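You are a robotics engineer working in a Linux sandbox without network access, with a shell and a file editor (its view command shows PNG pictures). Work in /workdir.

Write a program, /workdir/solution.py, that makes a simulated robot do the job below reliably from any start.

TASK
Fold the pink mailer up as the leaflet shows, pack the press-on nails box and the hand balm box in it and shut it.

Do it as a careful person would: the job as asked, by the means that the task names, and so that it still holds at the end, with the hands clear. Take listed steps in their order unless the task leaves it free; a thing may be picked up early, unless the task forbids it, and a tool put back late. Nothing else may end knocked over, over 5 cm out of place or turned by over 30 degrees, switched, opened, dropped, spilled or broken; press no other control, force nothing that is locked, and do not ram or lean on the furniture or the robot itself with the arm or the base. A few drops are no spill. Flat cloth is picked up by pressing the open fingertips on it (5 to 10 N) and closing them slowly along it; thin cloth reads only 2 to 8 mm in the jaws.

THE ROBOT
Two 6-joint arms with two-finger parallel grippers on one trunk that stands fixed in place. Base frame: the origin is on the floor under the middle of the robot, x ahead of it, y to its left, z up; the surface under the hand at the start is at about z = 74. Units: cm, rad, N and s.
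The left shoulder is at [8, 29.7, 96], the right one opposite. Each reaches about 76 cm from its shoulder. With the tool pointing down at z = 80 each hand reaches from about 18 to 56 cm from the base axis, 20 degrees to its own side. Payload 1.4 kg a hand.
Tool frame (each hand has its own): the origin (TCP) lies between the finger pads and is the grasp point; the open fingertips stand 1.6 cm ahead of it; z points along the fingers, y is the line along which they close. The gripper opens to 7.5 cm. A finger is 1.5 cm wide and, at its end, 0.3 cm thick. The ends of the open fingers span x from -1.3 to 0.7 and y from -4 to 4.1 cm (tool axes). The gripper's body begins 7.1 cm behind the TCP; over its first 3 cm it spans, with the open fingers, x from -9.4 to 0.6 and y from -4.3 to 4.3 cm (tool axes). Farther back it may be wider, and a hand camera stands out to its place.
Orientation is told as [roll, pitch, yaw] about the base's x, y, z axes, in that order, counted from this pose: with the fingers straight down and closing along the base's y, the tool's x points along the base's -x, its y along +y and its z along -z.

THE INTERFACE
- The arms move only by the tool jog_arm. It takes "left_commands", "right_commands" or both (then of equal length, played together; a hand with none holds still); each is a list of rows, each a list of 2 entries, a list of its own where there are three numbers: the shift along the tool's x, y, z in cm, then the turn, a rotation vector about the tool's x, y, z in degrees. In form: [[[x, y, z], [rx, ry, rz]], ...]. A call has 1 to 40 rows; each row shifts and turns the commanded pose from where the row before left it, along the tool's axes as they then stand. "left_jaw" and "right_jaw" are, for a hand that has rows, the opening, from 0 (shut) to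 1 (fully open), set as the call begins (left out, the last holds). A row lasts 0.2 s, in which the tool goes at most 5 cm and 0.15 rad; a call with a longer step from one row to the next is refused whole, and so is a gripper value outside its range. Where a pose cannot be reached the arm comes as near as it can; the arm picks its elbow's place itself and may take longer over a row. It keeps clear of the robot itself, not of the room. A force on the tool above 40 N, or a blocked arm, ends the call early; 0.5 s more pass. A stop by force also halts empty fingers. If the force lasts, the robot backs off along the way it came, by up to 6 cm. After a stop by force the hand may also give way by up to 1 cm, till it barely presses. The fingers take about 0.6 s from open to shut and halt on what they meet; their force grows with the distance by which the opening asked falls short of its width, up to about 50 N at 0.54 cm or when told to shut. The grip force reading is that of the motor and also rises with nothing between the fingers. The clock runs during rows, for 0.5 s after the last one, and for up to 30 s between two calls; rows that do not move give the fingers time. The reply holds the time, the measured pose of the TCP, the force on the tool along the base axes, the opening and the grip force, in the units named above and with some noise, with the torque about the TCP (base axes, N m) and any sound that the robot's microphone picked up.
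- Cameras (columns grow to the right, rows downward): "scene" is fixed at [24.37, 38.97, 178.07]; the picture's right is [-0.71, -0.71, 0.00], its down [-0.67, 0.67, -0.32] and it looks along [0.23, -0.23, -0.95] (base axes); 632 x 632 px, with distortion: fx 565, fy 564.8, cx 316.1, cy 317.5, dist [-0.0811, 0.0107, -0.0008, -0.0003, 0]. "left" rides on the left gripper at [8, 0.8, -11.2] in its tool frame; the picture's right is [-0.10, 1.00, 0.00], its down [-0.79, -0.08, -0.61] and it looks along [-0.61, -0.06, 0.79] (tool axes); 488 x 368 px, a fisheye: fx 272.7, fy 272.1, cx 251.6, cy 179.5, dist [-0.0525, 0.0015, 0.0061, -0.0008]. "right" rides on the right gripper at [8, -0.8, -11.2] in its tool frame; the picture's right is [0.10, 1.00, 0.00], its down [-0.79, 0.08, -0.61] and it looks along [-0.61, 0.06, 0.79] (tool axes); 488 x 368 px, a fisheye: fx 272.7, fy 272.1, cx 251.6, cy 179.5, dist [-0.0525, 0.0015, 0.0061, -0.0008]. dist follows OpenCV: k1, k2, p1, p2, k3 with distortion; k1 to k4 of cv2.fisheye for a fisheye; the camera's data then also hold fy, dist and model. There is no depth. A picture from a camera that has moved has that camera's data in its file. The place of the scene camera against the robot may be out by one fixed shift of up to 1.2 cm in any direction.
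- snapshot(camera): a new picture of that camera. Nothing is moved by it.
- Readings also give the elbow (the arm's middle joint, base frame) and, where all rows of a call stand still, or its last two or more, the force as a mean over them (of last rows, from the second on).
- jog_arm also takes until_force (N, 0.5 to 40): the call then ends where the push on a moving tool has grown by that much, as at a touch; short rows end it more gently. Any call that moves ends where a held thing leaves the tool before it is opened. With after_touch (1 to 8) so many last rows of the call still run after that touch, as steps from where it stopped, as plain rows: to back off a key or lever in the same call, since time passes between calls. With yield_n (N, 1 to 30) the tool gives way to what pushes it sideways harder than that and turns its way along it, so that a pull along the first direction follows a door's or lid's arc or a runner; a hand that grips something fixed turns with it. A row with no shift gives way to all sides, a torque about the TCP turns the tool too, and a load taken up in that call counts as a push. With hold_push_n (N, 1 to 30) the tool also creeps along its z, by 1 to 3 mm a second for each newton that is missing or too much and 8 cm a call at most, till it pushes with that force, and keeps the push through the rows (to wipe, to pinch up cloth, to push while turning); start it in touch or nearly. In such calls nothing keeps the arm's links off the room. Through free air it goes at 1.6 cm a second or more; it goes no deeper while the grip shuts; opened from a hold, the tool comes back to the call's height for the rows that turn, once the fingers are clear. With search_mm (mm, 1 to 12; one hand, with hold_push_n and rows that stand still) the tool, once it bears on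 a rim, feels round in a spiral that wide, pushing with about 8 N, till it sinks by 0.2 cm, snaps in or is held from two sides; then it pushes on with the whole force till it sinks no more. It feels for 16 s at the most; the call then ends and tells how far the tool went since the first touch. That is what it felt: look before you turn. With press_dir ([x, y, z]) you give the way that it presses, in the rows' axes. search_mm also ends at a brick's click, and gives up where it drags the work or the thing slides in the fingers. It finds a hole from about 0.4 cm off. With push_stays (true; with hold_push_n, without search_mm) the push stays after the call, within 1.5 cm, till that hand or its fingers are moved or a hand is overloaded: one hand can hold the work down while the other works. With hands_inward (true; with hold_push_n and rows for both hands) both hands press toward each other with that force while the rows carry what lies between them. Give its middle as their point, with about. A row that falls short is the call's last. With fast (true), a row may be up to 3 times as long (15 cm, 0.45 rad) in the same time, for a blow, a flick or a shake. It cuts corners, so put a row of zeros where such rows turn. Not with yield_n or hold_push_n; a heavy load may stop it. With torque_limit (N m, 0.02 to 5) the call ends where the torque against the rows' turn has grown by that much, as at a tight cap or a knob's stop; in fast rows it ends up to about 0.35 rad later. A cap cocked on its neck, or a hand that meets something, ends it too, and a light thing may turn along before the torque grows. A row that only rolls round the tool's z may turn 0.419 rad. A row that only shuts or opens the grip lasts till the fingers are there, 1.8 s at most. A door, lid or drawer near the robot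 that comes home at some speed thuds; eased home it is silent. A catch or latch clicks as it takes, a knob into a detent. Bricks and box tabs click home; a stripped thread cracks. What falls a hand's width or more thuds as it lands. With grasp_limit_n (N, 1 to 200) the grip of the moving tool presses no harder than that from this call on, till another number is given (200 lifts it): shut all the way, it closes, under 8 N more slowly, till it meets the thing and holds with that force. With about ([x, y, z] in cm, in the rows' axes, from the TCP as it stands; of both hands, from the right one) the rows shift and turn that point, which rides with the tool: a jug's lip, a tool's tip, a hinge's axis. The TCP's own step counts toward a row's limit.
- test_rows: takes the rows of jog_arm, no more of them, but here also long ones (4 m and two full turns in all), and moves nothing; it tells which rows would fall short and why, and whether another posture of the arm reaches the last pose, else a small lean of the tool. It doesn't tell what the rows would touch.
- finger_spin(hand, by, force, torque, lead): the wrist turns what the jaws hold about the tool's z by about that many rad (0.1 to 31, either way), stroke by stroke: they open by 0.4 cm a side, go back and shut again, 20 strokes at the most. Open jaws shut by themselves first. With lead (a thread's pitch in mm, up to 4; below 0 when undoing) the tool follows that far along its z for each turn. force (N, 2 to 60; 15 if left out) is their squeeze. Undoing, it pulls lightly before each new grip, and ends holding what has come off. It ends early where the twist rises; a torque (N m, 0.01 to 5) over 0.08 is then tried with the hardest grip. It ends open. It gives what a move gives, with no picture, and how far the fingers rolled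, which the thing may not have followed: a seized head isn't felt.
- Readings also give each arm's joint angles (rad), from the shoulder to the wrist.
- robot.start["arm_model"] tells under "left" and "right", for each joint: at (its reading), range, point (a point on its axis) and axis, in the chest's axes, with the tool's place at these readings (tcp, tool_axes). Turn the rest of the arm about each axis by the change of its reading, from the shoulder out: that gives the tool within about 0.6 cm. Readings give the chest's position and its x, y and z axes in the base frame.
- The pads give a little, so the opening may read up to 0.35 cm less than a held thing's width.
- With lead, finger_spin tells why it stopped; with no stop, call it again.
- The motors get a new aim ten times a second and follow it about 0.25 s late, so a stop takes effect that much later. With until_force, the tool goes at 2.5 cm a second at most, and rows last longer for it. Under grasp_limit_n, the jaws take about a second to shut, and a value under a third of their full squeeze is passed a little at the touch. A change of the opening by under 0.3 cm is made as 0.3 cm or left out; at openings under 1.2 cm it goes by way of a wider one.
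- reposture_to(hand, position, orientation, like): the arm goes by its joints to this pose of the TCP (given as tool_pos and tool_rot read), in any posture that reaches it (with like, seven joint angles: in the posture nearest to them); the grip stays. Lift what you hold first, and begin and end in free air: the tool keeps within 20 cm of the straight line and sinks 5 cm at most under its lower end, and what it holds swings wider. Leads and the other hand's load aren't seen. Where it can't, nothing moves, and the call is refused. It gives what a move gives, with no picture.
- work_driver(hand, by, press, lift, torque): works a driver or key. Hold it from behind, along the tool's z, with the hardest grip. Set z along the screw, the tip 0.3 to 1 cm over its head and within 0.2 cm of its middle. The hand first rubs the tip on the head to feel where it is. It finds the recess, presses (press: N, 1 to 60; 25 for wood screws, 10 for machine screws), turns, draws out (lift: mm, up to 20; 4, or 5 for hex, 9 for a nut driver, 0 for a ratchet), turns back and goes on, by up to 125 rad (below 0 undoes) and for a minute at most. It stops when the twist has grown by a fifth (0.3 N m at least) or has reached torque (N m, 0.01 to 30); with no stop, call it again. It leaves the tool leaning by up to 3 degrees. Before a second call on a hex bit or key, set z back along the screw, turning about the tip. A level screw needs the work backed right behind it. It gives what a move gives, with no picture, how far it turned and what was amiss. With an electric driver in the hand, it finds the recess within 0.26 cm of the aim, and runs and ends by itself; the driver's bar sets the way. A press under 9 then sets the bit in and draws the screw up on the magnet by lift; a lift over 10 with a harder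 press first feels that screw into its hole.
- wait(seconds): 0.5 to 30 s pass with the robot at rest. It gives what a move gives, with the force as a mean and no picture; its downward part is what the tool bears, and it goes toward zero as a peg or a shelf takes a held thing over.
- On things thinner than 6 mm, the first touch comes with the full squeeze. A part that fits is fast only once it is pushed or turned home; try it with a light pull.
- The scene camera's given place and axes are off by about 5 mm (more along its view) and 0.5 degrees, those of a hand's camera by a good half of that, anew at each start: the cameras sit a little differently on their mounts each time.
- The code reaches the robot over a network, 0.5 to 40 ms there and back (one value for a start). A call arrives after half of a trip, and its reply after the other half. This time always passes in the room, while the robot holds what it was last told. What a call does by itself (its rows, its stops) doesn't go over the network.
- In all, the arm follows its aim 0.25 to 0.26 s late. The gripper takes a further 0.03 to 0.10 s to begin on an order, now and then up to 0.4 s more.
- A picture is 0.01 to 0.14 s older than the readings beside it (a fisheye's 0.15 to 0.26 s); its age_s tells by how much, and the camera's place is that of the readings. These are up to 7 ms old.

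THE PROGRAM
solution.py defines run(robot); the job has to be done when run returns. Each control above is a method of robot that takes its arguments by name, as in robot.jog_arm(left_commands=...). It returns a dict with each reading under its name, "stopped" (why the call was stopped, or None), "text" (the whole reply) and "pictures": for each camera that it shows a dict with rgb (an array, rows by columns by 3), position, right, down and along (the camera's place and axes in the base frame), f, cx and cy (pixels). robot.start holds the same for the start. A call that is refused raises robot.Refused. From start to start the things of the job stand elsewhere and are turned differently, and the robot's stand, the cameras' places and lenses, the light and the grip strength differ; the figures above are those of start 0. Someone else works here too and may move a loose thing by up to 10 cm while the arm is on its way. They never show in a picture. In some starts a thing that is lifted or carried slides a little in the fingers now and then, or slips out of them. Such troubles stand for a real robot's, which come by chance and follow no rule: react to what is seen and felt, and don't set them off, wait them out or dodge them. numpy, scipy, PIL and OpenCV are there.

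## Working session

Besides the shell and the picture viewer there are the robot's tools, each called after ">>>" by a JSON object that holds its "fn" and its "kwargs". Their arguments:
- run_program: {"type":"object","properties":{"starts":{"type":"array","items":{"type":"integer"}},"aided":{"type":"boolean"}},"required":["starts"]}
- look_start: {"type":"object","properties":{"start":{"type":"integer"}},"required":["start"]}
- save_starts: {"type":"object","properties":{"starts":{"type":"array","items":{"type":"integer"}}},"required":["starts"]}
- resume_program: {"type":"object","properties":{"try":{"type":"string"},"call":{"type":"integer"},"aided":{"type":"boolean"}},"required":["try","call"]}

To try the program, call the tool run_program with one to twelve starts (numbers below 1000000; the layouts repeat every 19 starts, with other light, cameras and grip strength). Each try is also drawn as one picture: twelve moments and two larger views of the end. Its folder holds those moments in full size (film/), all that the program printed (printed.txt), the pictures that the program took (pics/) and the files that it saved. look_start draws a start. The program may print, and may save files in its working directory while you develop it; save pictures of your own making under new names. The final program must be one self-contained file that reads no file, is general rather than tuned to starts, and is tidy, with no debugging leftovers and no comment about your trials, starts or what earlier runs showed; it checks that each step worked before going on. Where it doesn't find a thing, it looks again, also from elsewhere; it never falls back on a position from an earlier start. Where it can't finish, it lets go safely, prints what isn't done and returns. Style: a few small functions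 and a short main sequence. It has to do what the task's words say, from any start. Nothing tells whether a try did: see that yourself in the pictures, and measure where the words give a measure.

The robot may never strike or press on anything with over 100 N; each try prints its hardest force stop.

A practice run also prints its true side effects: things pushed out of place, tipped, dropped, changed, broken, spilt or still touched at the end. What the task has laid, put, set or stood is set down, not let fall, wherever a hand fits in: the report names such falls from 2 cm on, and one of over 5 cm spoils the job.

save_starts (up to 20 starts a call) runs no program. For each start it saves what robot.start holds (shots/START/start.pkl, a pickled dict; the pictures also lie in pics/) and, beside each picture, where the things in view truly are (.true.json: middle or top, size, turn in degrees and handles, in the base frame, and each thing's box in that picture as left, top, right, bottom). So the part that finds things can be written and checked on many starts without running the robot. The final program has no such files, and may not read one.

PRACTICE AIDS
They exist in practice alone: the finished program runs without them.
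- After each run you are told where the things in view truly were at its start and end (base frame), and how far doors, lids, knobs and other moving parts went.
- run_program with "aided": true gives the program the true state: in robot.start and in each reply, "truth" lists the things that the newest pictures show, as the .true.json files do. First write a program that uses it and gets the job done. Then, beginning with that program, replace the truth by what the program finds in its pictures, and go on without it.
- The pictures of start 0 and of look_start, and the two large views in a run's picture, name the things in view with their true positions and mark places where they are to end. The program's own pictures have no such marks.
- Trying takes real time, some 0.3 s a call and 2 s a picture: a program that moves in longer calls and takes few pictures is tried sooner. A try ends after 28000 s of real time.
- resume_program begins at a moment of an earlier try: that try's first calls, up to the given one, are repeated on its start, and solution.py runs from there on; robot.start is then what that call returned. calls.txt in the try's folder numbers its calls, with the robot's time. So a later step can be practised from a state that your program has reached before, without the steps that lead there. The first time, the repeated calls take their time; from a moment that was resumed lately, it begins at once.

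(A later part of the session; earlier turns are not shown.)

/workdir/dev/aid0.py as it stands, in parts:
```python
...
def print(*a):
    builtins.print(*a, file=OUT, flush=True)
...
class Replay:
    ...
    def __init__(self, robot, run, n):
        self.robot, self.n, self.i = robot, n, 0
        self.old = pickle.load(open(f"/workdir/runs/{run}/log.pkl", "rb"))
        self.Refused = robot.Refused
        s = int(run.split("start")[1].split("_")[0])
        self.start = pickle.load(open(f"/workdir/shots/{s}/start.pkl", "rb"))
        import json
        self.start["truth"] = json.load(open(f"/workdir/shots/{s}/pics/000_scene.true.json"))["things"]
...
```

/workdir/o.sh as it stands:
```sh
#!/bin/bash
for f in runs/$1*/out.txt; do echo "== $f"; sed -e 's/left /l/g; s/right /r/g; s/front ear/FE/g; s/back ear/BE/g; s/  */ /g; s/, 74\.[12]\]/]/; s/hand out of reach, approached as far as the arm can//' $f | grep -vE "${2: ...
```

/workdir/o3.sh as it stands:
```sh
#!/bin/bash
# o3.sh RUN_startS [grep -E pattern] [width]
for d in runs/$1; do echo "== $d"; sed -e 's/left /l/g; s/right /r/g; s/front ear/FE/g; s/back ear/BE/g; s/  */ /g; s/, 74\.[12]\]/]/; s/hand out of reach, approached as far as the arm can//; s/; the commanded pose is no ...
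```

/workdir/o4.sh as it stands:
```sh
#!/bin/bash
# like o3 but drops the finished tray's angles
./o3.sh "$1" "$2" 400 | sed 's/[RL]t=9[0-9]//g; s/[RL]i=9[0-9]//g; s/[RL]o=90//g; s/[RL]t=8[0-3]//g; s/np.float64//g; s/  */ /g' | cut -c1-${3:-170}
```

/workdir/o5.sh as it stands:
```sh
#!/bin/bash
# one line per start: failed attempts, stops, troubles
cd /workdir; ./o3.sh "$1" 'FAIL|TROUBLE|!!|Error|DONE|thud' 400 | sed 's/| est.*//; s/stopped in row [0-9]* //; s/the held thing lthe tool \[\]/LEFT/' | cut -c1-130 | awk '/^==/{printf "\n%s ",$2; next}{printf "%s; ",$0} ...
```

>>> {"fn": "run_program", "kwargs": {"starts": [5,8,11,13,15,16,18,6], "aided": true}}

```text
start 5: the program ran to its end; ended at 682 s after 612 calls; force stops 0; side effects: none; picture: runs/066_start5/film.png
truly, at the start (base frame, cm): pink mailer middle [22.4, 12.5, 74.1], turned -80.0 degrees; press-on nails box middle [55.6, -18.8, 75.6], turned -180.0 degrees; pink mailer inside top [22.8, 12.6, 74.3], turned -80.0 degrees; hand balm box middle [55.7, -28.1, 75.6], turned -180.0 degrees; pink mailer back wall middle [30.9, 14.1, 74.1], turned to -0.0 degrees (shut 90.0, open 0.0); pink mailer right back ear middle [32.7, 2.7, 74.1], turned to 0.0 degrees (shut 90.0, open 0.0); pink mailer lid middle [39.1, 15.5, 74.1], turned to -0.0 degrees (shut 90.0, open 0.0); pink mailer right lid wing middle [41.0, 5.4, 74.1], turned to 0.0 degrees (shut 90.0, open 0.0); guest towel middle [23.6, -44.0, 76.1], its own corners [[19.2, -39.2, 74.3], [25.2, -45.5, 74.6], [31.5, -54.0, 74.6], [28.8, -33.4, 74.5]], 35% lying open; pink mailer right outer wall middle [24.6, 0.5, 74.1], turned to -0.0 degrees (shut 90.0, open 0.0); pink mailer right wall top middle [25.2, -2.7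, 74.1], turned to 0.0 degrees (shut 90.0, open 0.0); pink mailer left back ear middle [28.7, 25.3, 74.1], turned to 0.0 degrees (shut 90.0, open 0.0); pink mailer tuck flap middle [47.0, 17.0, 74.1], turned to -0.0 degrees (shut 90.0, open 0.0); pink mailer left lid wing middle [37.4, 25.7, 74.1], turned to 0.0 degrees (shut 90.0, open 0.0); pink mailer right inner wall middle [25.7, -5.8, 74.1], turned to 0.0 degrees (shut 90.0, open 0.0); pink mailer front wall middle [14.0, 11.0, 74.1], turned to 0.0 degrees (shut 90.0, open 0.0)
truly, at the end (base frame, cm): pink mailer middle [33.6, 13.0, 74.1], turned -95.0 degrees; press-on nails box middle [33.1, 13.2, 75.1], turned -95.0 degrees; pink mailer inside top [34.0, 12.9, 74.3], turned -95.0 degrees; hand balm box middle [32.8, 13.4, 76.8], turned -95.0 degrees; pink mailer left lid wing middle [39.3, 22.8, 85.5], turned to 10.7 degrees (shut 90.0, open 0.0); pink mailer right lid wing middle [37.8, 2.2, 85.5], turned to 1.3 degrees (shut 90.0, open 0.0); pink mailer left wall top middle [34.4, 22.0, 80.0], turned to 80.7 degrees (shut 90.0, open 0.0); pink mailer right wall top middle [32.8, 4.0, 80.0], turned to 80.7 degrees (shut 90.0, open 0.0); pink mailer left outer wall middle [34.4, 22.3, 77.1], turned to 89.6 degrees (shut 90.0, open 0.0); pink mailer left inner wall middle [34.4, 21.6, 77.2], turned to 98.5 degrees (shut 90.0, open 0.0); pink mailer right outer wall middle [32.8, 3.7, 77.1], turned to 89.6 degrees (shut 90.0, open 0.0); pink mailer right inner wall middle [32.9, 4.4, 77.2], turned to 98.5 degrees (shut 90.0, open 0.0); pink mailer tuck flap middle [38.2, 12.6, 93.4], turned to 0.3 degrees (shut 90.0, open 0.0); pink mailer lid middle [38.8, 12.5, 85.4], turned to 3.1 degrees (shut 90.0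, open 0.0); pink mailer front wall middle [28.0, 13.5, 77.0], turned to 89.7 degrees (shut 90.0, open 0.0); pink mailer back wall middle [39.2, 12.5, 77.1], turned to 91.0 degrees (shut 90.0, open 0.0)
truly, parts that move: pink mailer back wall turns from 90 (shut) to 0 (open) degrees: -0 at the start, -0.2 to 91.3 on the way, 91 at the end; pink mailer right back ear turns from 90 (shut) to 0 (open) degrees: 0 at the start, 0 to 172 on the way, 89.5 at the end; pink mailer lid turns from 90 (shut) to 0 (open) degrees: -0 at the start, -3.3 to 15.9 on the way, 3.1 at the end; pink mailer right lid wing turns from 90 (shut) to 0 (open) degrees: 0 at the start, 0 to 1.7 on the way, 1.3 at the end; pink mailer right outer wall turns from 90 (shut) to 0 (open) degrees: -0 at the start, -0.1 to 90.7 on the way, 89.6 at the end; pink mailer right wall top turns from 90 (shut) to 0 (open) degrees: 0 at the start, 0 to 98.5 on the way, 80.7 at the end; pink mailer left back ear turns from 90 (shut) to 0 (open) degrees: 0 at the start, 0 to 172 on the way, 89.6 at the end; pink mailer tuck flap turns from 90 (shut) to 0 (open) degrees: -0 at the start, -1.3 to 0.3 on the way, 0.3 at the end

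start 8: the program ran to its end; ended at 668 s after 607 calls; force stops 0; side effects: none; picture: runs/066_start8/film.png
truly, at the start (base frame, cm): pink mailer middle [26.1, 8.5, 74.1], turned -93.0 degrees; press-on nails box middle [46.8, -28.3, 75.6], turned -105.0 degrees; pink mailer inside top [26.5, 8.5, 74.3], turned -93.0 degrees; hand balm box middle [55.8, -30.7, 75.6], turned -105.0 degrees; guest towel middle [23.6, -49.0, 76.1], its own corners [[19.2, -44.2, 74.3], [25.2, -50.5, 74.6], [31.5, -59.0, 74.6], [28.8, -38.4, 74.5]], 35% lying open; pink mailer back wall middle [34.7, 8.0, 74.1], turned to -0.0 degrees (shut 90.0, open 0.0); pink mailer front wall middle [17.6, 8.9, 74.1], turned to 0.0 degrees (shut 90.0, open 0.0); pink mailer left outer wall middle [26.8, 20.7, 74.1], turned to -0.0 degrees (shut 90.0, open 0.0); pink mailer right outer wall middle [25.5, -3.7, 74.1], turned to -0.0 degrees (shut 90.0, open 0.0); pink mailer left back ear middle [35.1, 19.5, 74.1], turned to 0.0 degrees (shut 90.0, open 0.0); pink mailer left front ear middle [18.3, 20.4, 74.1], turned to -0.0 degrees (shut 90.0, open 0.0); pink mailer right back ear middle [33.9, -3.4, 74.1], turned to 0.0 degrees (shut 90.0, open 0.0); pink mailer right front ear middle [17.1, -2.5, 74.1], turned to -0.0 degrees (shut 90.0, open 0.0); pink mailer left wall top middle [26.9, 24.0, 74.1], turned to 0.0 degrees (shut 90.0, open 0.0); pink mailer right wall top middle [25.3, -7.0, 74.1], turned to 0.0 degrees (shut 90.0, open 0.0); pink mailer lid middle [43.1, 7.6, 74.1], turned to -0.0 degrees (shut 90.0, open 0.0)
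truly, at the end (base frame, cm): pink mailer right wall top middle [36.0, 4.6, 80.0], turned to 80.6 degrees (shut 90.0, open 0.0); pink mailer left wall top middle [35.4, 22.6, 80.0], turned to 81.0 degrees (shut 90.0, open 0.0); pink mailer right outer wall middle [36.1, 4.3, 77.1], turned to 89.6 degrees (shut 90.0, open 0.0); pink mailer right inner wall middle [36.0, 5.0, 77.2], turned to 98.6 degrees (shut 90.0, open 0.0); pink mailer left outer wall middle [35.4, 23.0, 77.1], turned to 89.6 degrees (shut 90.0, open 0.0); pink mailer left inner wall middle [35.4, 22.3, 77.2], turned to 98.2 degrees (shut 90.0, open 0.0); pink mailer lid middle [35.8, 13.6, 79.7], turned to 91.2 degrees (shut 90.0, open 0.0); pink mailer front wall middle [30.0, 13.4, 77.0], turned to 89.2 degrees (shut 90.0, open 0.0); pink mailer back wall middle [41.3, 13.8, 77.1], turned to 91.2 degrees (shut 90.0, open 0.0); staff t-shirt middle [30.6, 63.8, 79.0], its own corners (two of the hem, then the upper outer ends) [[34.9, 73.8, 74.6], [33.1, 70.5, 74.5], [26.6, 73.5, 77.5], [28.1, 73.5, 74.8]], the middle of its top edge [28.4, 58.0, 82.2], 12% lying open; wash tub middle [30.0, 63.5, 78.0], turned 0.0 degrees; order board middle [51.2, -29.4, 74.4], turned -105.0 degrees; leaflet middle [75.9, 7.4, 87.3], turned -88.0 degrees
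truly, parts that move: pink mailer back wall turns from 90 (shut) to 0 (open) degrees: -0 at the start, -0 to 91.3 on the way, 91.2 at the end; pink mailer front wall turns from 90 (shut) to 0 (open) degrees: 0 at the start, 0 to 160.3 on the way, 89.2 at the end; pink mailer left outer wall turns from 90 (shut) to 0 (open) degrees: -0 at the start, -0.1 to 90.7 on the way, 89.6 at the end; pink mailer right outer wall turns from 90 (shut) to 0 (open) degrees: -0 at the start, -0.1 to 90.7 on the way, 89.6 at the end; pink mailer left back ear turns from 90 (shut) to 0 (open) degrees: 0 at the start, 0 to 172 on the way, 89.5 at the end; pink mailer left front ear turns from 90 (shut) to 0 (open) degrees: -0 at the start, -76 to 172 on the way, 89.5 at the end; pink mailer right back ear turns from 90 (shut) to 0 (open) degrees: 0 at the start, 0 to 172 on the way, 89.5 at the end; pink mailer right front ear turns from 90 (shut) to 0 (open) degrees: -0 at the start, -76 to 172 on the way, 89.5 at the end

start 11: the program ran to its end; ended at 807 s after 752 calls; force stops 0; side effects: none; picture: runs/066_start11/film.png
truly, at the start (base frame, cm): pink mailer middle [29.3, 7.1, 74.1], turned -67.0 degrees; press-on nails box middle [42.4, -19.4, 75.6], turned -154.0 degrees; pink mailer inside top [29.7, 7.3, 74.3], turned -67.0 degrees; hand balm box middle [46.5, -27.8, 75.6], turned -154.0 degrees; guest towel middle [23.6, -49.0, 76.1], its own corners [[19.2, -44.2, 74.3], [25.2, -50.5, 74.6], [31.5, -59.0, 74.6], [28.8, -38.4, 74.5]], 35% lying open; pink mailer front wall middle [21.5, 3.8, 74.1], turned to 0.0 degrees (shut 90.0, open 0.0); pink mailer left outer wall middle [24.5, 18.4, 74.1], turned to -0.0 degrees (shut 90.0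, open 0.0); pink mailer back wall middle [37.2, 10.5, 74.1], turned to -0.0 degrees (shut 90.0, open 0.0); pink mailer left front ear middle [17.0, 14.4, 74.1], turned to -0.0 degrees (shut 90.0, open 0.0); pink mailer right front ear middle [26.1, -6.7, 74.1], turned to -0.0 degrees (shut 90.0, open 0.0); pink mailer right outer wall middle [34.1, -4.1, 74.1], turned to -0.0 degrees (shut 90.0, open 0.0); pink mailer left wall top middle [23.2, 21.4, 74.1], turned to 0.0 degrees (shut 90.0, open 0.0); pink mailer left back ear middle [32.5, 21.0, 74.1], turned to 0.0 degrees (shut 90.0, open 0.0); pink mailer right wall top middle [35.4, -7.1, 74.1], turned to 0.0 degrees (shut 90.0, open 0.0); pink mailer right back ear middle [41.6, -0.1, 74.1], turned to 0.0 degrees (shut 90.0, open 0.0); pink mailer left inner wall middle [21.9, 24.3, 74.1], turned to 0.0 degrees (shut 90.0, open 0.0)
truly, at the end (base frame, cm): pink mailer middle [33.8, 11.8, 74.1], turned -87.0 degrees; press-on nails box middle [34.1, 12.5, 75.1], turned -88.0 degrees; hand balm box middle [34.3, 12.9, 76.8], turned -88.0 degrees; pink mailer right lid wing middle [34.1, 3.9, 81.5], turned to 99.6 degrees (shut 90.0, open 0.0); pink mailer right wall top middle [34.4, 2.8, 80.0], turned to 80.4 degrees (shut 90.0, open 0.0); pink mailer left lid wing middle [33.1, 19.5, 81.5], turned to 100.6 degrees (shut 90.0, open 0.0); pink mailer left wall top middle [33.3, 20.8, 80.0], turned to 80.8 degrees (shut 90.0, open 0.0); pink mailer right outer wall middle [34.4, 2.4, 77.1], turned to 89.6 degrees (shut 90.0, open 0.0); pink mailer right inner wall middle [34.4, 3.1, 77.2], turned to 98.8 degrees (shut 90.0, open 0.0); pink mailer tuck flap middle [27.9, 11.4, 86.0], turned to 41.6 degrees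 (shut 90.0, open 0.0); pink mailer left outer wall middle [33.3, 21.1, 77.1], turned to 89.6 degrees (shut 90.0, open 0.0); pink mailer left inner wall middle [33.3, 20.4, 77.2], turned to 98.4 degrees (shut 90.0, open 0.0); pink mailer lid middle [34.9, 11.8, 83.1], turned to 53.6 degrees (shut 90.0, open 0.0); pink mailer front wall middle [28.2, 11.4, 77.0], turned to 90.8 degrees (shut 90.0, open 0.0); pink mailer back wall middle [39.4, 12.1, 77.1], turned to 91.2 degrees (shut 90.0, open 0.0); order board middle [44.4, -23.5, 74.4], turned -154.0 degrees
truly, parts that move: pink mailer front wall turns from 90 (shut) to 0 (open) degrees: 0 at the start, 0 to 160.1 on the way, 90.8 at the end; pink mailer left outer wall turns from 90 (shut) to 0 (open) degrees: -0 at the start, -0.1 to 90.7 on the way, 89.6 at the end; pink mailer back wall turns from 90 (shut) to 0 (open) degrees: -0 at the start, -0 to 91.3 on the way, 91.2 at the end; pink mailer left front ear turns from 90 (shut) to 0 (open) degrees: -0 at the start, -75.4 to 172 on the way, 89.5 at the end; pink mailer right front ear turns from 90 (shut) to 0 (open) degrees: -0 at the start, -75.4 to 172 on the way, 89.5 at the end; pink mailer right outer wall turns from 90 (shut) to 0 (open) degrees: -0 at the start, -0.1 to 90.7 on the way, 89.6 at the end; pink mailer left wall top turns from 90 (shut) to 0 (open) degrees: 0 at the start, 0 to 98.4 on the way, 80.8 at the end; pink mailer left back ear turns from 90 (shut) to 0 (open) degrees: 0 at the start, 0 to 172 on the way, 89.5 at the end

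start 13: the program ran to its end; ended at 513 s after 450 calls; force stops 0; side effects: none; picture: runs/066_start13/film.png
truly, at the start (base frame, cm): pink mailer middle [25.3, 19.0, 74.1], turned -73.0 degrees; press-on nails box middle [43.3, -13.6, 75.6], turned -115.0 degrees; pink mailer inside top [25.6, 19.1, 74.3], turned -73.0 degrees; hand balm box middle [51.8, -17.5, 75.6], turned -115.0 degrees; guest towel middle [23.6, -44.0, 76.1], its own corners [[19.2, -39.2, 74.3], [25.2, -45.5, 74.6], [31.5, -54.0, 74.6], [28.8, -33.4, 74.5]], 35% lying open; pink mailer back wall middle [33.5, 21.5, 74.1], turned to -0.0 degrees (shut 90.0, open 0.0); pink mailer right outer wall middle [28.8, 7.3, 74.1], turned to -0.0 degrees (shut 90.0, open 0.0); pink mailer right back ear middle [36.6, 10.4, 74.1], turned to 0.0 degrees (shut 90.0, open 0.0); pink mailer right wall top middle [29.7, 4.2, 74.1], turned to 0.0 degrees (shut 90.0, open 0.0); pink mailer front wall middle [17.1, 16.5, 74.1], turned to 0.0 degrees (shut 90.0, open 0.0); pink mailer right front ear middle [20.5, 5.6, 74.1], turned to -0.0 degrees (shut 90.0, open 0.0); pink mailer right inner wall middle [30.7, 1.1, 74.1], turned to 0.0 degrees (shut 90.0, open 0.0); pink mailer lid middle [41.5, 23.9, 74.1], turned to -0.0 degrees (shut 90.0, open 0.0); pink mailer right lid wing middle [44.6, 14.0, 74.1], turned to 0.0 degrees (shut 90.0, open 0.0); pink mailer left back ear middle [30.0, 32.4, 74.1], turned to 0.0 degrees (shut 90.0, open 0.0); pink mailer left outer wall middle [21.7, 30.7, 74.1], turned to -0.0 degrees (shut 90.0, open 0.0)
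truly, at the end (base frame, cm): pink mailer middle [38.3, 23.5, 74.1], turned -89.0 degrees; press-on nails box middle [43.3, -13.6, 75.6], turned -115.0 degrees; pink mailer inside top [38.7, 23.5, 74.3], turned -89.0 degrees; hand balm box middle [51.8, -17.5, 75.6], turned -115.0 degrees; pink mailer right wall top middle [38.5, 14.4, 80.0], turned to 88.1 degrees (shut 90.0, open 0.0); pink mailer left wall top middle [38.1, 32.5, 80.0], turned to 81.4 degrees (shut 90.0, open 0.0); pink mailer left front ear middle [34.9, 32.4, 76.9], turned to 89.5 degrees (shut 90.0, open 0.0); pink mailer right front ear middle [35.3, 14.4, 76.9], turned to 89.5 degrees (shut 90.0, open 0.0); pink mailer right inner wall middle [38.5, 14.8, 77.1], turned to 91.2 degrees (shut 90.0, open 0.0); pink mailer right outer wall middle [38.5, 14.1, 77.1], turned to 89.5 degrees (shut 90.0, open 0.0); pink mailer left inner wall middle [38.1, 32.1, 77.2], turned to 97.8 degrees (shut 90.0, open 0.0); pink mailer left outer wall middle [38.1, 32.8, 77.1], turned to 89.6 degrees (shut 90.0, open 0.0); pink mailer right lid wing middle [44.4, 13.3, 85.5], turned to 0.2 degrees (shut 90.0, open 0.0); pink mailer right back ear middle [41.7, 14.5, 76.9], turned to 89.5 degrees (shut 90.0, open 0.0); pink mailer left lid wing middle [44.0, 33.9, 85.5], turned to 0.0 degrees (shut 90.0, open 0.0); pink mailer front wall middle [32.6, 23.4, 77.0], turned to 89.4 degrees (shut 90.0, open 0.0)
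truly, parts that move: pink mailer back wall turns from 90 (shut) to 0 (open) degrees: -0 at the start, -0 to 89.3 on the way, 89.3 at the end; pink mailer right outer wall turns from 90 (shut) to 0 (open) degrees: -0 at the start, -0.1 to 90.8 on the way, 89.5 at the end; pink mailer right back ear turns from 90 (shut) to 0 (open) degrees: 0 at the start, 0 to 172 on the way, 89.5 at the end; pink mailer right wall top turns from 90 (shut) to 0 (open) degrees: 0 at the start, 0 to 98.7 on the way, 88.1 at the end; pink mailer front wall turns from 90 (shut) to 0 (open) degrees: 0 at the start, 0 to 160.6 on the way, 89.4 at the end; pink mailer right front ear turns from 90 (shut) to 0 (open) degrees: -0 at the start, -76.9 to 172 on the way, 89.5 at the end; pink mailer right inner wall turns from 90 (shut) to 0 (open) degrees: 0 at the start, 0 to 100 on the way, 91.2 at the end; pink mailer lid turns from 90 (shut) to 0 (open) degrees: -0 at the start, -0 to 0.3 on the way, 0 at the end

start 15: the program ran to its end; ended at 661 s after 580 calls; force stops 1, the hardest at 40 N; side effects: none; picture: runs/066_start15/film.png
truly, at the start (base frame, cm): pink mailer middle [30.2, 20.7, 74.1], turned -66.0 degrees; press-on nails box middle [40.7, -21.2, 75.6], turned 86.0 degrees; pink mailer inside top [30.6, 20.9, 74.3], turned -66.0 degrees; hand balm box middle [31.5, -20.6, 75.6], turned 86.0 degrees; pink mailer front wall middle [22.4, 17.2, 74.1], turned to 0.0 degrees (shut 90.0, open 0.0); pink mailer right outer wall middle [35.2, 9.5, 74.1], turned to -0.0 degrees (shut 90.0, open 0.0); pink mailer right front ear middle [27.3, 6.8, 74.1], turned to -0.0 degrees (shut 90.0, open 0.0); pink mailer back wall middle [38.0, 24.2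, 74.1], turned to -0.0 degrees (shut 90.0, open 0.0); order board middle [36.2, -20.9, 74.4], turned 86.0 degrees; pink mailer right wall top middle [36.6, 6.6, 74.1], turned to 0.0 degrees (shut 90.0, open 0.0); pink mailer right back ear middle [42.6, 13.7, 74.1], turned to 0.0 degrees (shut 90.0, open 0.0); pink mailer left outer wall middle [25.2, 31.9, 74.1], turned to -0.0 degrees (shut 90.0, open 0.0); pink mailer left front ear middle [17.8, 27.7, 74.1], turned to -0.0 degrees (shut 90.0, open 0.0); pink mailer right inner wall middle [37.9, 3.7, 74.1], turned to 0.0 degrees (shut 90.0, open 0.0); pink mailer left back ear middle [33.2, 34.6, 74.1], turned to 0.0 degrees (shut 90.0, open 0.0); pink mailer left wall top middle [23.9, 34.8, 74.1], turned to 0.0 degrees (shut 90.0, open 0.0)
truly, at the end (base frame, cm): pink mailer middle [36.5, 14.8, 74.1], turned -91.0 degrees; pink mailer right wall top middle [36.4, 5.8, 80.0], turned to 80.9 degrees (shut 90.0, open 0.0); pink mailer left wall top middle [36.6, 23.8, 80.0], turned to 80.8 degrees (shut 90.0, open 0.0); pink mailer right outer wall middle [36.4, 5.4, 77.1], turned to 89.6 degrees (shut 90.0, open 0.0); pink mailer left outer wall middle [36.6, 24.1, 77.1], turned to 89.6 degrees (shut 90.0, open 0.0); pink mailer right inner wall middle [36.4, 6.1, 77.2], turned to 98.3 degrees (shut 90.0, open 0.0); pink mailer left inner wall middle [36.6, 23.4, 77.2], turned to 98.4 degrees (shut 90.0, open 0.0); pink mailer lid middle [36.5, 14.8, 79.7], turned to 91.1 degrees (shut 90.0, open 0.0); pink mailer front wall middle [30.8, 14.9, 77.0], turned to 89.1 degrees (shut 90.0, open 0.0); pink mailer tuck flap middle [31.1, 14.8, 76.9], turned to 88.4 degrees (shut 90.0, open 0.0); order board middle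 [36.2, -20.9, 74.4], turned 86.0 degrees; pink mailer back wall middle [42.1, 14.7, 77.1], turned to 91.3 degrees (shut 90.0, open 0.0); staff t-shirt middle [30.6, 68.8, 79.0], its own corners (two of the hem, then the upper outer ends) [[34.9, 78.8, 74.6], [33.1, 75.5, 74.5], [26.6, 78.5, 77.5], [28.1, 78.5, 74.8]], the middle of its top edge [28.4, 63.0, 82.2], 12% lying open; wash tub middle [30.0, 68.5, 78.0], turned 0.0 degrees; guest towel middle [23.6, -44.0, 76.1], its own corners [[19.2, -39.2, 74.3], [25.2, -45.5, 74.6], [31.5, -54.0, 74.6], [28.8, -33.4, 74.5]], 35% lying open
truly, parts that move: pink mailer front wall turns from 90 (shut) to 0 (open) degrees: 0 at the start, 0 to 160.4 on the way, 89.1 at the end; pink mailer right outer wall turns from 90 (shut) to 0 (open) degrees: -0 at the start, -0.1 to 90.7 on the way, 89.6 at the end; pink mailer right front ear turns from 90 (shut) to 0 (open) degrees: -0 at the start, -76.5 to 172 on the way, 89.5 at the end; pink mailer back wall turns from 90 (shut) to 0 (open) degrees: -0 at the start, -0 to 91.3 on the way, 91.3 at the end; pink mailer right wall top turns from 90 (shut) to 0 (open) degrees: 0 at the start, -0.2 to 98.7 on the way, 80.9 at the end; pink mailer right back ear turns from 90 (shut) to 0 (open) degrees: 0 at the start, 0 to 172 on the way, 89.5 at the end; pink mailer left outer wall turns from 90 (shut) to 0 (open) degrees: -0 at the start, -0.1 to 90.7 on the way, 89.6 at the end; pink mailer left front ear turns from 90 (shut) to 0 (open) degrees: -0 at the start, -76.5 to 172 on the way, 89.5 at the end

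start 16: the program ran to its end; ended at 736 s after 636 calls; force stops 1, the hardest at 40 N; side effects: none; picture: runs/066_start16/film.png
truly, at the start (base frame, cm): pink mailer middle [33.1, 16.2, 74.1], turned -129.0 degrees; press-on nails box middle [60.0, -24.6, 75.6], turned -6.0 degrees; pink mailer inside top [33.4, 15.9, 74.3], turned -129.0 degrees; hand balm box middle [61.0, -15.4, 75.6], turned -6.0 degrees; guest towel middle [28.6, -44.0, 76.1], its own corners [[24.2, -39.2, 74.3], [30.2, -45.5, 74.6], [36.5, -54.0, 74.6], [33.8, -33.4, 74.5]], 35% lying open; pink mailer right outer wall middle [25.4, 6.7, 74.1], turned to -0.0 degrees (shut 90.0, open 0.0); pink mailer back wall middle [39.8, 10.8, 74.1], turned to -0.0 degrees (shut 90.0, open 0.0); pink mailer right back ear middle [32.4, 2.0, 74.1], turned to 0.0 degrees (shut 90.0, open 0.0); pink mailer front wall middle [26.5, 21.5, 74.1], turned to 0.0 degrees (shut 90.0, open 0.0); pink mailer right wall top middle [23.4, 4.1, 74.1], turned to 0.0 degrees (shut 90.0, open 0.0); pink mailer right front ear middle [19.3, 12.6, 74.1], turned to -0.0 degrees (shut 90.0, open 0.0); pink mailer right inner wall middle [21.4, 1.7, 74.1], turned to 0.0 degrees (shut 90.0, open 0.0); pink mailer lid middle [46.3, 5.5, 74.1], turned to -0.0 degrees (shut 90.0, open 0.0); pink mailer left outer wall middle [40.8, 25.7, 74.1], turned to -0.0 degrees (shut 90.0, open 0.0); pink mailer right lid wing middle [39.8, -2.6, 74.1], turned to 0.0 degrees (shut 90.0, open 0.0); pink mailer left back ear middle [46.9, 19.8, 74.1], turned to 0.0 degrees (shut 90.0, open 0.0)
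truly, at the end (base frame, cm): pink mailer right wall top middle [35.6, 5.6, 80.0], turned to 80.9 degrees (shut 90.0, open 0.0); pink mailer left wall top middle [34.6, 23.6, 80.0], turned to 82.0 degrees (shut 90.0, open 0.0); pink mailer right outer wall middle [35.6, 5.2, 77.1], turned to 89.6 degrees (shut 90.0, open 0.0); pink mailer right inner wall middle [35.5, 5.9, 77.2], turned to 98.3 degrees (shut 90.0, open 0.0); pink mailer left outer wall middle [34.6, 23.9, 77.1], turned to 89.6 degrees (shut 90.0, open 0.0); pink mailer left inner wall middle [34.7, 23.2, 77.2], turned to 97.3 degrees (shut 90.0, open 0.0); pink mailer left lid wing middle [34.7, 22.4, 77.6], turned to 100.0 degrees (shut 90.0, open 0.0); pink mailer lid middle [35.2, 14.6, 79.7], turned to 91.3 degrees (shut 90.0, open 0.0); pink mailer front wall middle [29.4, 14.3, 77.0], turned to 89.3 degrees (shut 90.0, open 0.0); pink mailer tuck flap middle [29.7, 14.3, 76.9], turned to 88.2 degrees (shut 90.0, open 0.0); pink mailer back wall middle [40.7, 14.9, 77.1], turned to 91.1 degrees (shut 90.0, open 0.0); order board middle [60.5, -20.2, 74.4], turned -6.0 degrees; wash tub middle [35.0, 68.5, 78.0], turned 0.0 degrees; guest towel middle [28.6, -44.0, 76.1], its own corners [[24.2, -39.2, 74.3], [30.2, -45.5, 74.6], [36.5, -54.0, 74.6], [33.8, -33.4, 74.5]], 35% lying open
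truly, parts that move: pink mailer right outer wall turns from 90 (shut) to 0 (open) degrees: -0 at the start, -0.2 to 90.8 on the way, 89.6 at the end; pink mailer back wall turns from 90 (shut) to 0 (open) degrees: -0 at the start, -0.1 to 91.3 on the way, 91.1 at the end; pink mailer right back ear turns from 90 (shut) to 0 (open) degrees: 0 at the start, 0 to 172 on the way, 89.5 at the end; pink mailer front wall turns from 90 (shut) to 0 (open) degrees: 0 at the start, 0 to 159.6 on the way, 89.3 at the end; pink mailer right wall top turns from 90 (shut) to 0 (open) degrees: 0 at the start, -0.1 to 98.5 on the way, 80.9 at the end; pink mailer right front ear turns from 90 (shut) to 0 (open) degrees: -0 at the start, -73.7 to 172 on the way, 89.5 at the end; pink mailer right inner wall turns from 90 (shut) to 0 (open) degrees: 0 at the start, 0 to 106.6 on the way, 98.3 at the end; pink mailer lid turns from 90 (shut) to 0 (open) degrees: -0 at the start, -14.6 to 91.5 on the way, 91.3 at the end

start 18: the program ran to its end; ended at 792 s after 695 calls; force stops 0; side effects: none; picture: runs/066_start18/film.png
truly, at the start (base frame, cm): pink mailer middle [27.5, 16.4, 74.1], turned -116.0 degrees; press-on nails box middle [45.8, -12.5, 75.6], turned -135.0 degrees; pink mailer inside top [27.9, 16.2, 74.3], turned -116.0 degrees; hand balm box middle [52.4, -19.1, 75.6], turned -135.0 degrees; pink mailer back wall middle [35.2, 12.6, 74.1], turned to -0.0 degrees (shut 90.0, open 0.0); pink mailer left back ear middle [40.1, 23.0, 74.1], turned to 0.0 degrees (shut 90.0, open 0.0); pink mailer lid middle [42.8, 8.9, 74.1], turned to -0.0 degrees (shut 90.0, open 0.0); pink mailer left lid wing middle [47.4, 18.1, 74.1], turned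 to 0.0 degrees (shut 90.0, open 0.0); pink mailer left outer wall middle [32.9, 27.4, 74.1], turned to -0.0 degrees (shut 90.0, open 0.0); guest towel middle [28.6, -39.0, 76.1], its own corners [[24.2, -34.2, 74.3], [30.2, -40.5, 74.6], [36.5, -49.0, 74.6], [33.8, -28.4, 74.5]], 35% lying open; pink mailer left wall top middle [34.3, 30.3, 74.1], turned to 0.0 degrees (shut 90.0, open 0.0); pink mailer right back ear middle [30.1, 2.3, 74.1], turned to 0.0 degrees (shut 90.0, open 0.0); pink mailer left inner wall middle [35.7, 33.1, 74.1], turned to 0.0 degrees (shut 90.0, open 0.0); pink mailer front wall middle [19.9, 20.1, 74.1], turned to 0.0 degrees (shut 90.0, open 0.0); pink mailer right lid wing middle [38.3, -0.4, 74.1], turned to 0.0 degrees (shut 90.0, open 0.0); pink mailer tuck flap middle [50.0, 5.4, 74.1], turned to -0.0 degrees (shut 90.0, open 0.0)
truly, at the end (base frame, cm): pink mailer middle [34.0, 13.5, 74.1], turned -88.0 degrees; pink mailer right wall top middle [34.4, 4.5, 80.0], turned to 80.0 degrees (shut 90.0, open 0.0); pink mailer right outer wall middle [34.4, 4.1, 77.1], turned to 89.6 degrees (shut 90.0, open 0.0); pink mailer left wall top middle [33.7, 22.5, 80.0], turned to 79.8 degrees (shut 90.0, open 0.0); pink mailer right inner wall middle [34.4, 4.8, 77.2], turned to 99.2 degrees (shut 90.0, open 0.0); pink mailer left outer wall middle [33.7, 22.8, 77.1], turned to 89.6 degrees (shut 90.0, open 0.0); pink mailer left inner wall middle [33.7, 22.1, 77.2], turned to 99.4 degrees (shut 90.0, open 0.0); pink mailer lid middle [34.1, 13.5, 79.7], turned to 91.2 degrees (shut 90.0, open 0.0); pink mailer front wall middle [28.4, 13.2, 77.0], turned to 89.2 degrees (shut 90.0, open 0.0); pink mailer back wall middle [39.6,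 13.7, 77.1], turned to 91.2 degrees (shut 90.0, open 0.0); order board middle [49.0, -15.7, 74.4], turned -135.0 degrees; guest towel middle [28.6, -39.0, 76.1], its own corners [[24.2, -34.2, 74.3], [30.2, -40.5, 74.6], [36.5, -49.0, 74.6], [33.8, -28.4, 74.5]], 35% lying open; wash tub middle [35.0, 73.5, 78.0], turned 0.0 degrees
truly, parts that move: pink mailer back wall turns from 90 (shut) to 0 (open) degrees: -0 at the start, -0 to 91.3 on the way, 91.2 at the end; pink mailer left back ear turns from 90 (shut) to 0 (open) degrees: 0 at the start, 0 to 172 on the way, 89.5 at the end; pink mailer lid turns from 90 (shut) to 0 (open) degrees: -0 at the start, -14.2 to 91.5 on the way, 91.2 at the end; pink mailer left lid wing turns from 90 (shut) to 0 (open) degrees: 0 at the start, 0 to 172 on the way, 99.9 at the end; pink mailer left outer wall turns from 90 (shut) to 0 (open) degrees: -0 at the start, -0.2 to 90.8 on the way, 89.6 at the end; pink mailer left wall top turns from 90 (shut) to 0 (open) degrees: 0 at the start, -0.5 to 91.8 on the way, 79.8 at the end; pink mailer right back ear turns from 90 (shut) to 0 (open) degrees: 0 at the start, 0 to 172 on the way, 89.5 at the end; pink mailer left inner wall turns from 90 (shut) to 0 (open) degrees: 0 at the start, 0 to 111.5 on the way, 99.4 at the end

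start 6: the program ran to its end; ended at 437 s after 400 calls; force stops 0; side effects: none; picture: runs/066_start6/film.png
truly, at the start (base frame, cm): pink mailer middle [26.3, 16.2, 74.1], turned -90.0 degrees; press-on nails box middle [53.8, -13.5, 75.6], turned 135.0 degrees; pink mailer inside top [26.7, 16.2, 74.3], turned -90.0 degrees; hand balm box middle [47.2, -20.0, 75.6], turned 135.0 degrees; guest towel middle [23.6, -39.0, 76.1], its own corners [[19.2, -34.2, 74.3], [25.2, -40.5, 74.6], [31.5, -49.0, 74.6], [28.8, -28.4, 74.5]], 35% lying open; pink mailer back wall middle [34.9, 16.2, 74.1], turned to -0.0 degrees (shut 90.0, open 0.0); pink mailer right back ear middle [34.7, 4.7, 74.1], turned to 0.0 degrees (shut 90.0, open 0.0); pink mailer right outer wall middle [26.3, 4.0, 74.1], turned to -0.0 degrees (shut 90.0, open 0.0); pink mailer front wall middle [17.8, 16.2, 74.1], turned to 0.0 degrees (shut 90.0, open 0.0); pink mailer lid middle [43.2, 16.2, 74.1], turned to -0.0 degrees (shut 90.0, open 0.0); pink mailer right wall top middle [26.3, 0.7, 74.1], turned to 0.0 degrees (shut 90.0, open 0.0); pink mailer left back ear middle [34.7, 27.7, 74.1], turned to 0.0 degrees (shut 90.0, open 0.0); pink mailer left outer wall middle [26.3, 28.5, 74.1], turned to -0.0 degrees (shut 90.0, open 0.0); pink mailer right front ear middle [17.9, 4.7, 74.1], turned to -0.0 degrees (shut 90.0, open 0.0); pink mailer right lid wing middle [43.4, 5.9, 74.1], turned to 0.0 degrees (shut 90.0, open 0.0); pink mailer right inner wall middle [26.3, -2.5, 74.1], turned to 0.0 degrees (shut 90.0, open 0.0)
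truly, at the end (base frame, cm): pink mailer middle [38.8, 10.2, 74.1], turned -85.0 degrees; press-on nails box middle [53.8, -13.5, 75.6], turned 135.0 degrees; hand balm box middle [47.2, -20.0, 75.6], turned 135.0 degrees; pink mailer left inner wall middle [38.0, 20.5, 80.4], turned to 71.3 degrees (shut 90.0, open 0.0); pink mailer right front ear middle [36.5, 1.0, 76.9], turned to 90.9 degrees (shut 90.0, open 0.0); pink mailer left front ear middle [35.0, 18.9, 76.9], turned to 89.9 degrees (shut 90.0, open 0.0); pink mailer left wall top middle [37.8, 23.1, 79.0], turned to 36.2 degrees (shut 90.0, open 0.0); pink mailer left outer wall middle [37.9, 21.3, 76.4], turned to 51.4 degrees (shut 90.0, open 0.0); pink mailer right outer wall middle [39.9, -2.0, 74.2], turned to 0.1 degrees (shut 90.0, open 0.0); pink mailer front wall middle [33.3, 9.8, 77.0], turned to 91.5 degrees (shut 90.0, open 0.0); pink mailer right back ear middle [45.4, 1.8, 77.9], turned to 90.7 degrees (shut 90.0, open 0.0); pink mailer left back ear middle [43.9, 19.7, 77.9], turned to 90.0 degrees (shut 90.0, open 0.0); pink mailer right wall top middle [40.1, -5.2, 74.2], turned to -0.5 degrees (shut 90.0, open 0.0); pink mailer right inner wall middle [40.4, -8.3, 74.7], turned to 12.3 degrees (shut 90.0, open 0.0); pink mailer back wall middle [46.5, 10.9, 76.2], turned to 44.9 degrees (shut 90.0, open 0.0); pink mailer right lid wing middle [53.4, 1.1, 82.2], turned to 0.1 degrees (shut 90.0, open 0.0)
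truly, parts that move: pink mailer back wall turns from 90 (shut) to 0 (open) degrees: -0 at the start, -0 to 90.3 on the way, 44.9 at the end; pink mailer right back ear turns from 90 (shut) to 0 (open) degrees: 0 at the start, 0 to 171.9 on the way, 90.7 at the end; pink mailer right outer wall turns from 90 (shut) to 0 (open) degrees: -0 at the start, -0.1 to 0.2 on the way, 0.1 at the end; pink mailer front wall turns from 90 (shut) to 0 (open) degrees: 0 at the start, 0 to 160.6 on the way, 91.5 at the end; pink mailer lid turns from 90 (shut) to 0 (open) degrees: -0 at the start, -0.3 to -0 on the way, -0.3 at the end; pink mailer right wall top turns from 90 (shut) to 0 (open) degrees: 0 at the start, -0.5 to 0.7 on the way, -0.5 at the end; pink mailer left back ear turns from 90 (shut) to 0 (open) degrees: 0 at the start, 0 to 172 on the way, 90 at the end; pink mailer left outer wall turns from 90 (shut) to 0 (open) degrees: -0 at the start, -0.1 to 90.7 on the way, 51.4 at the end
```

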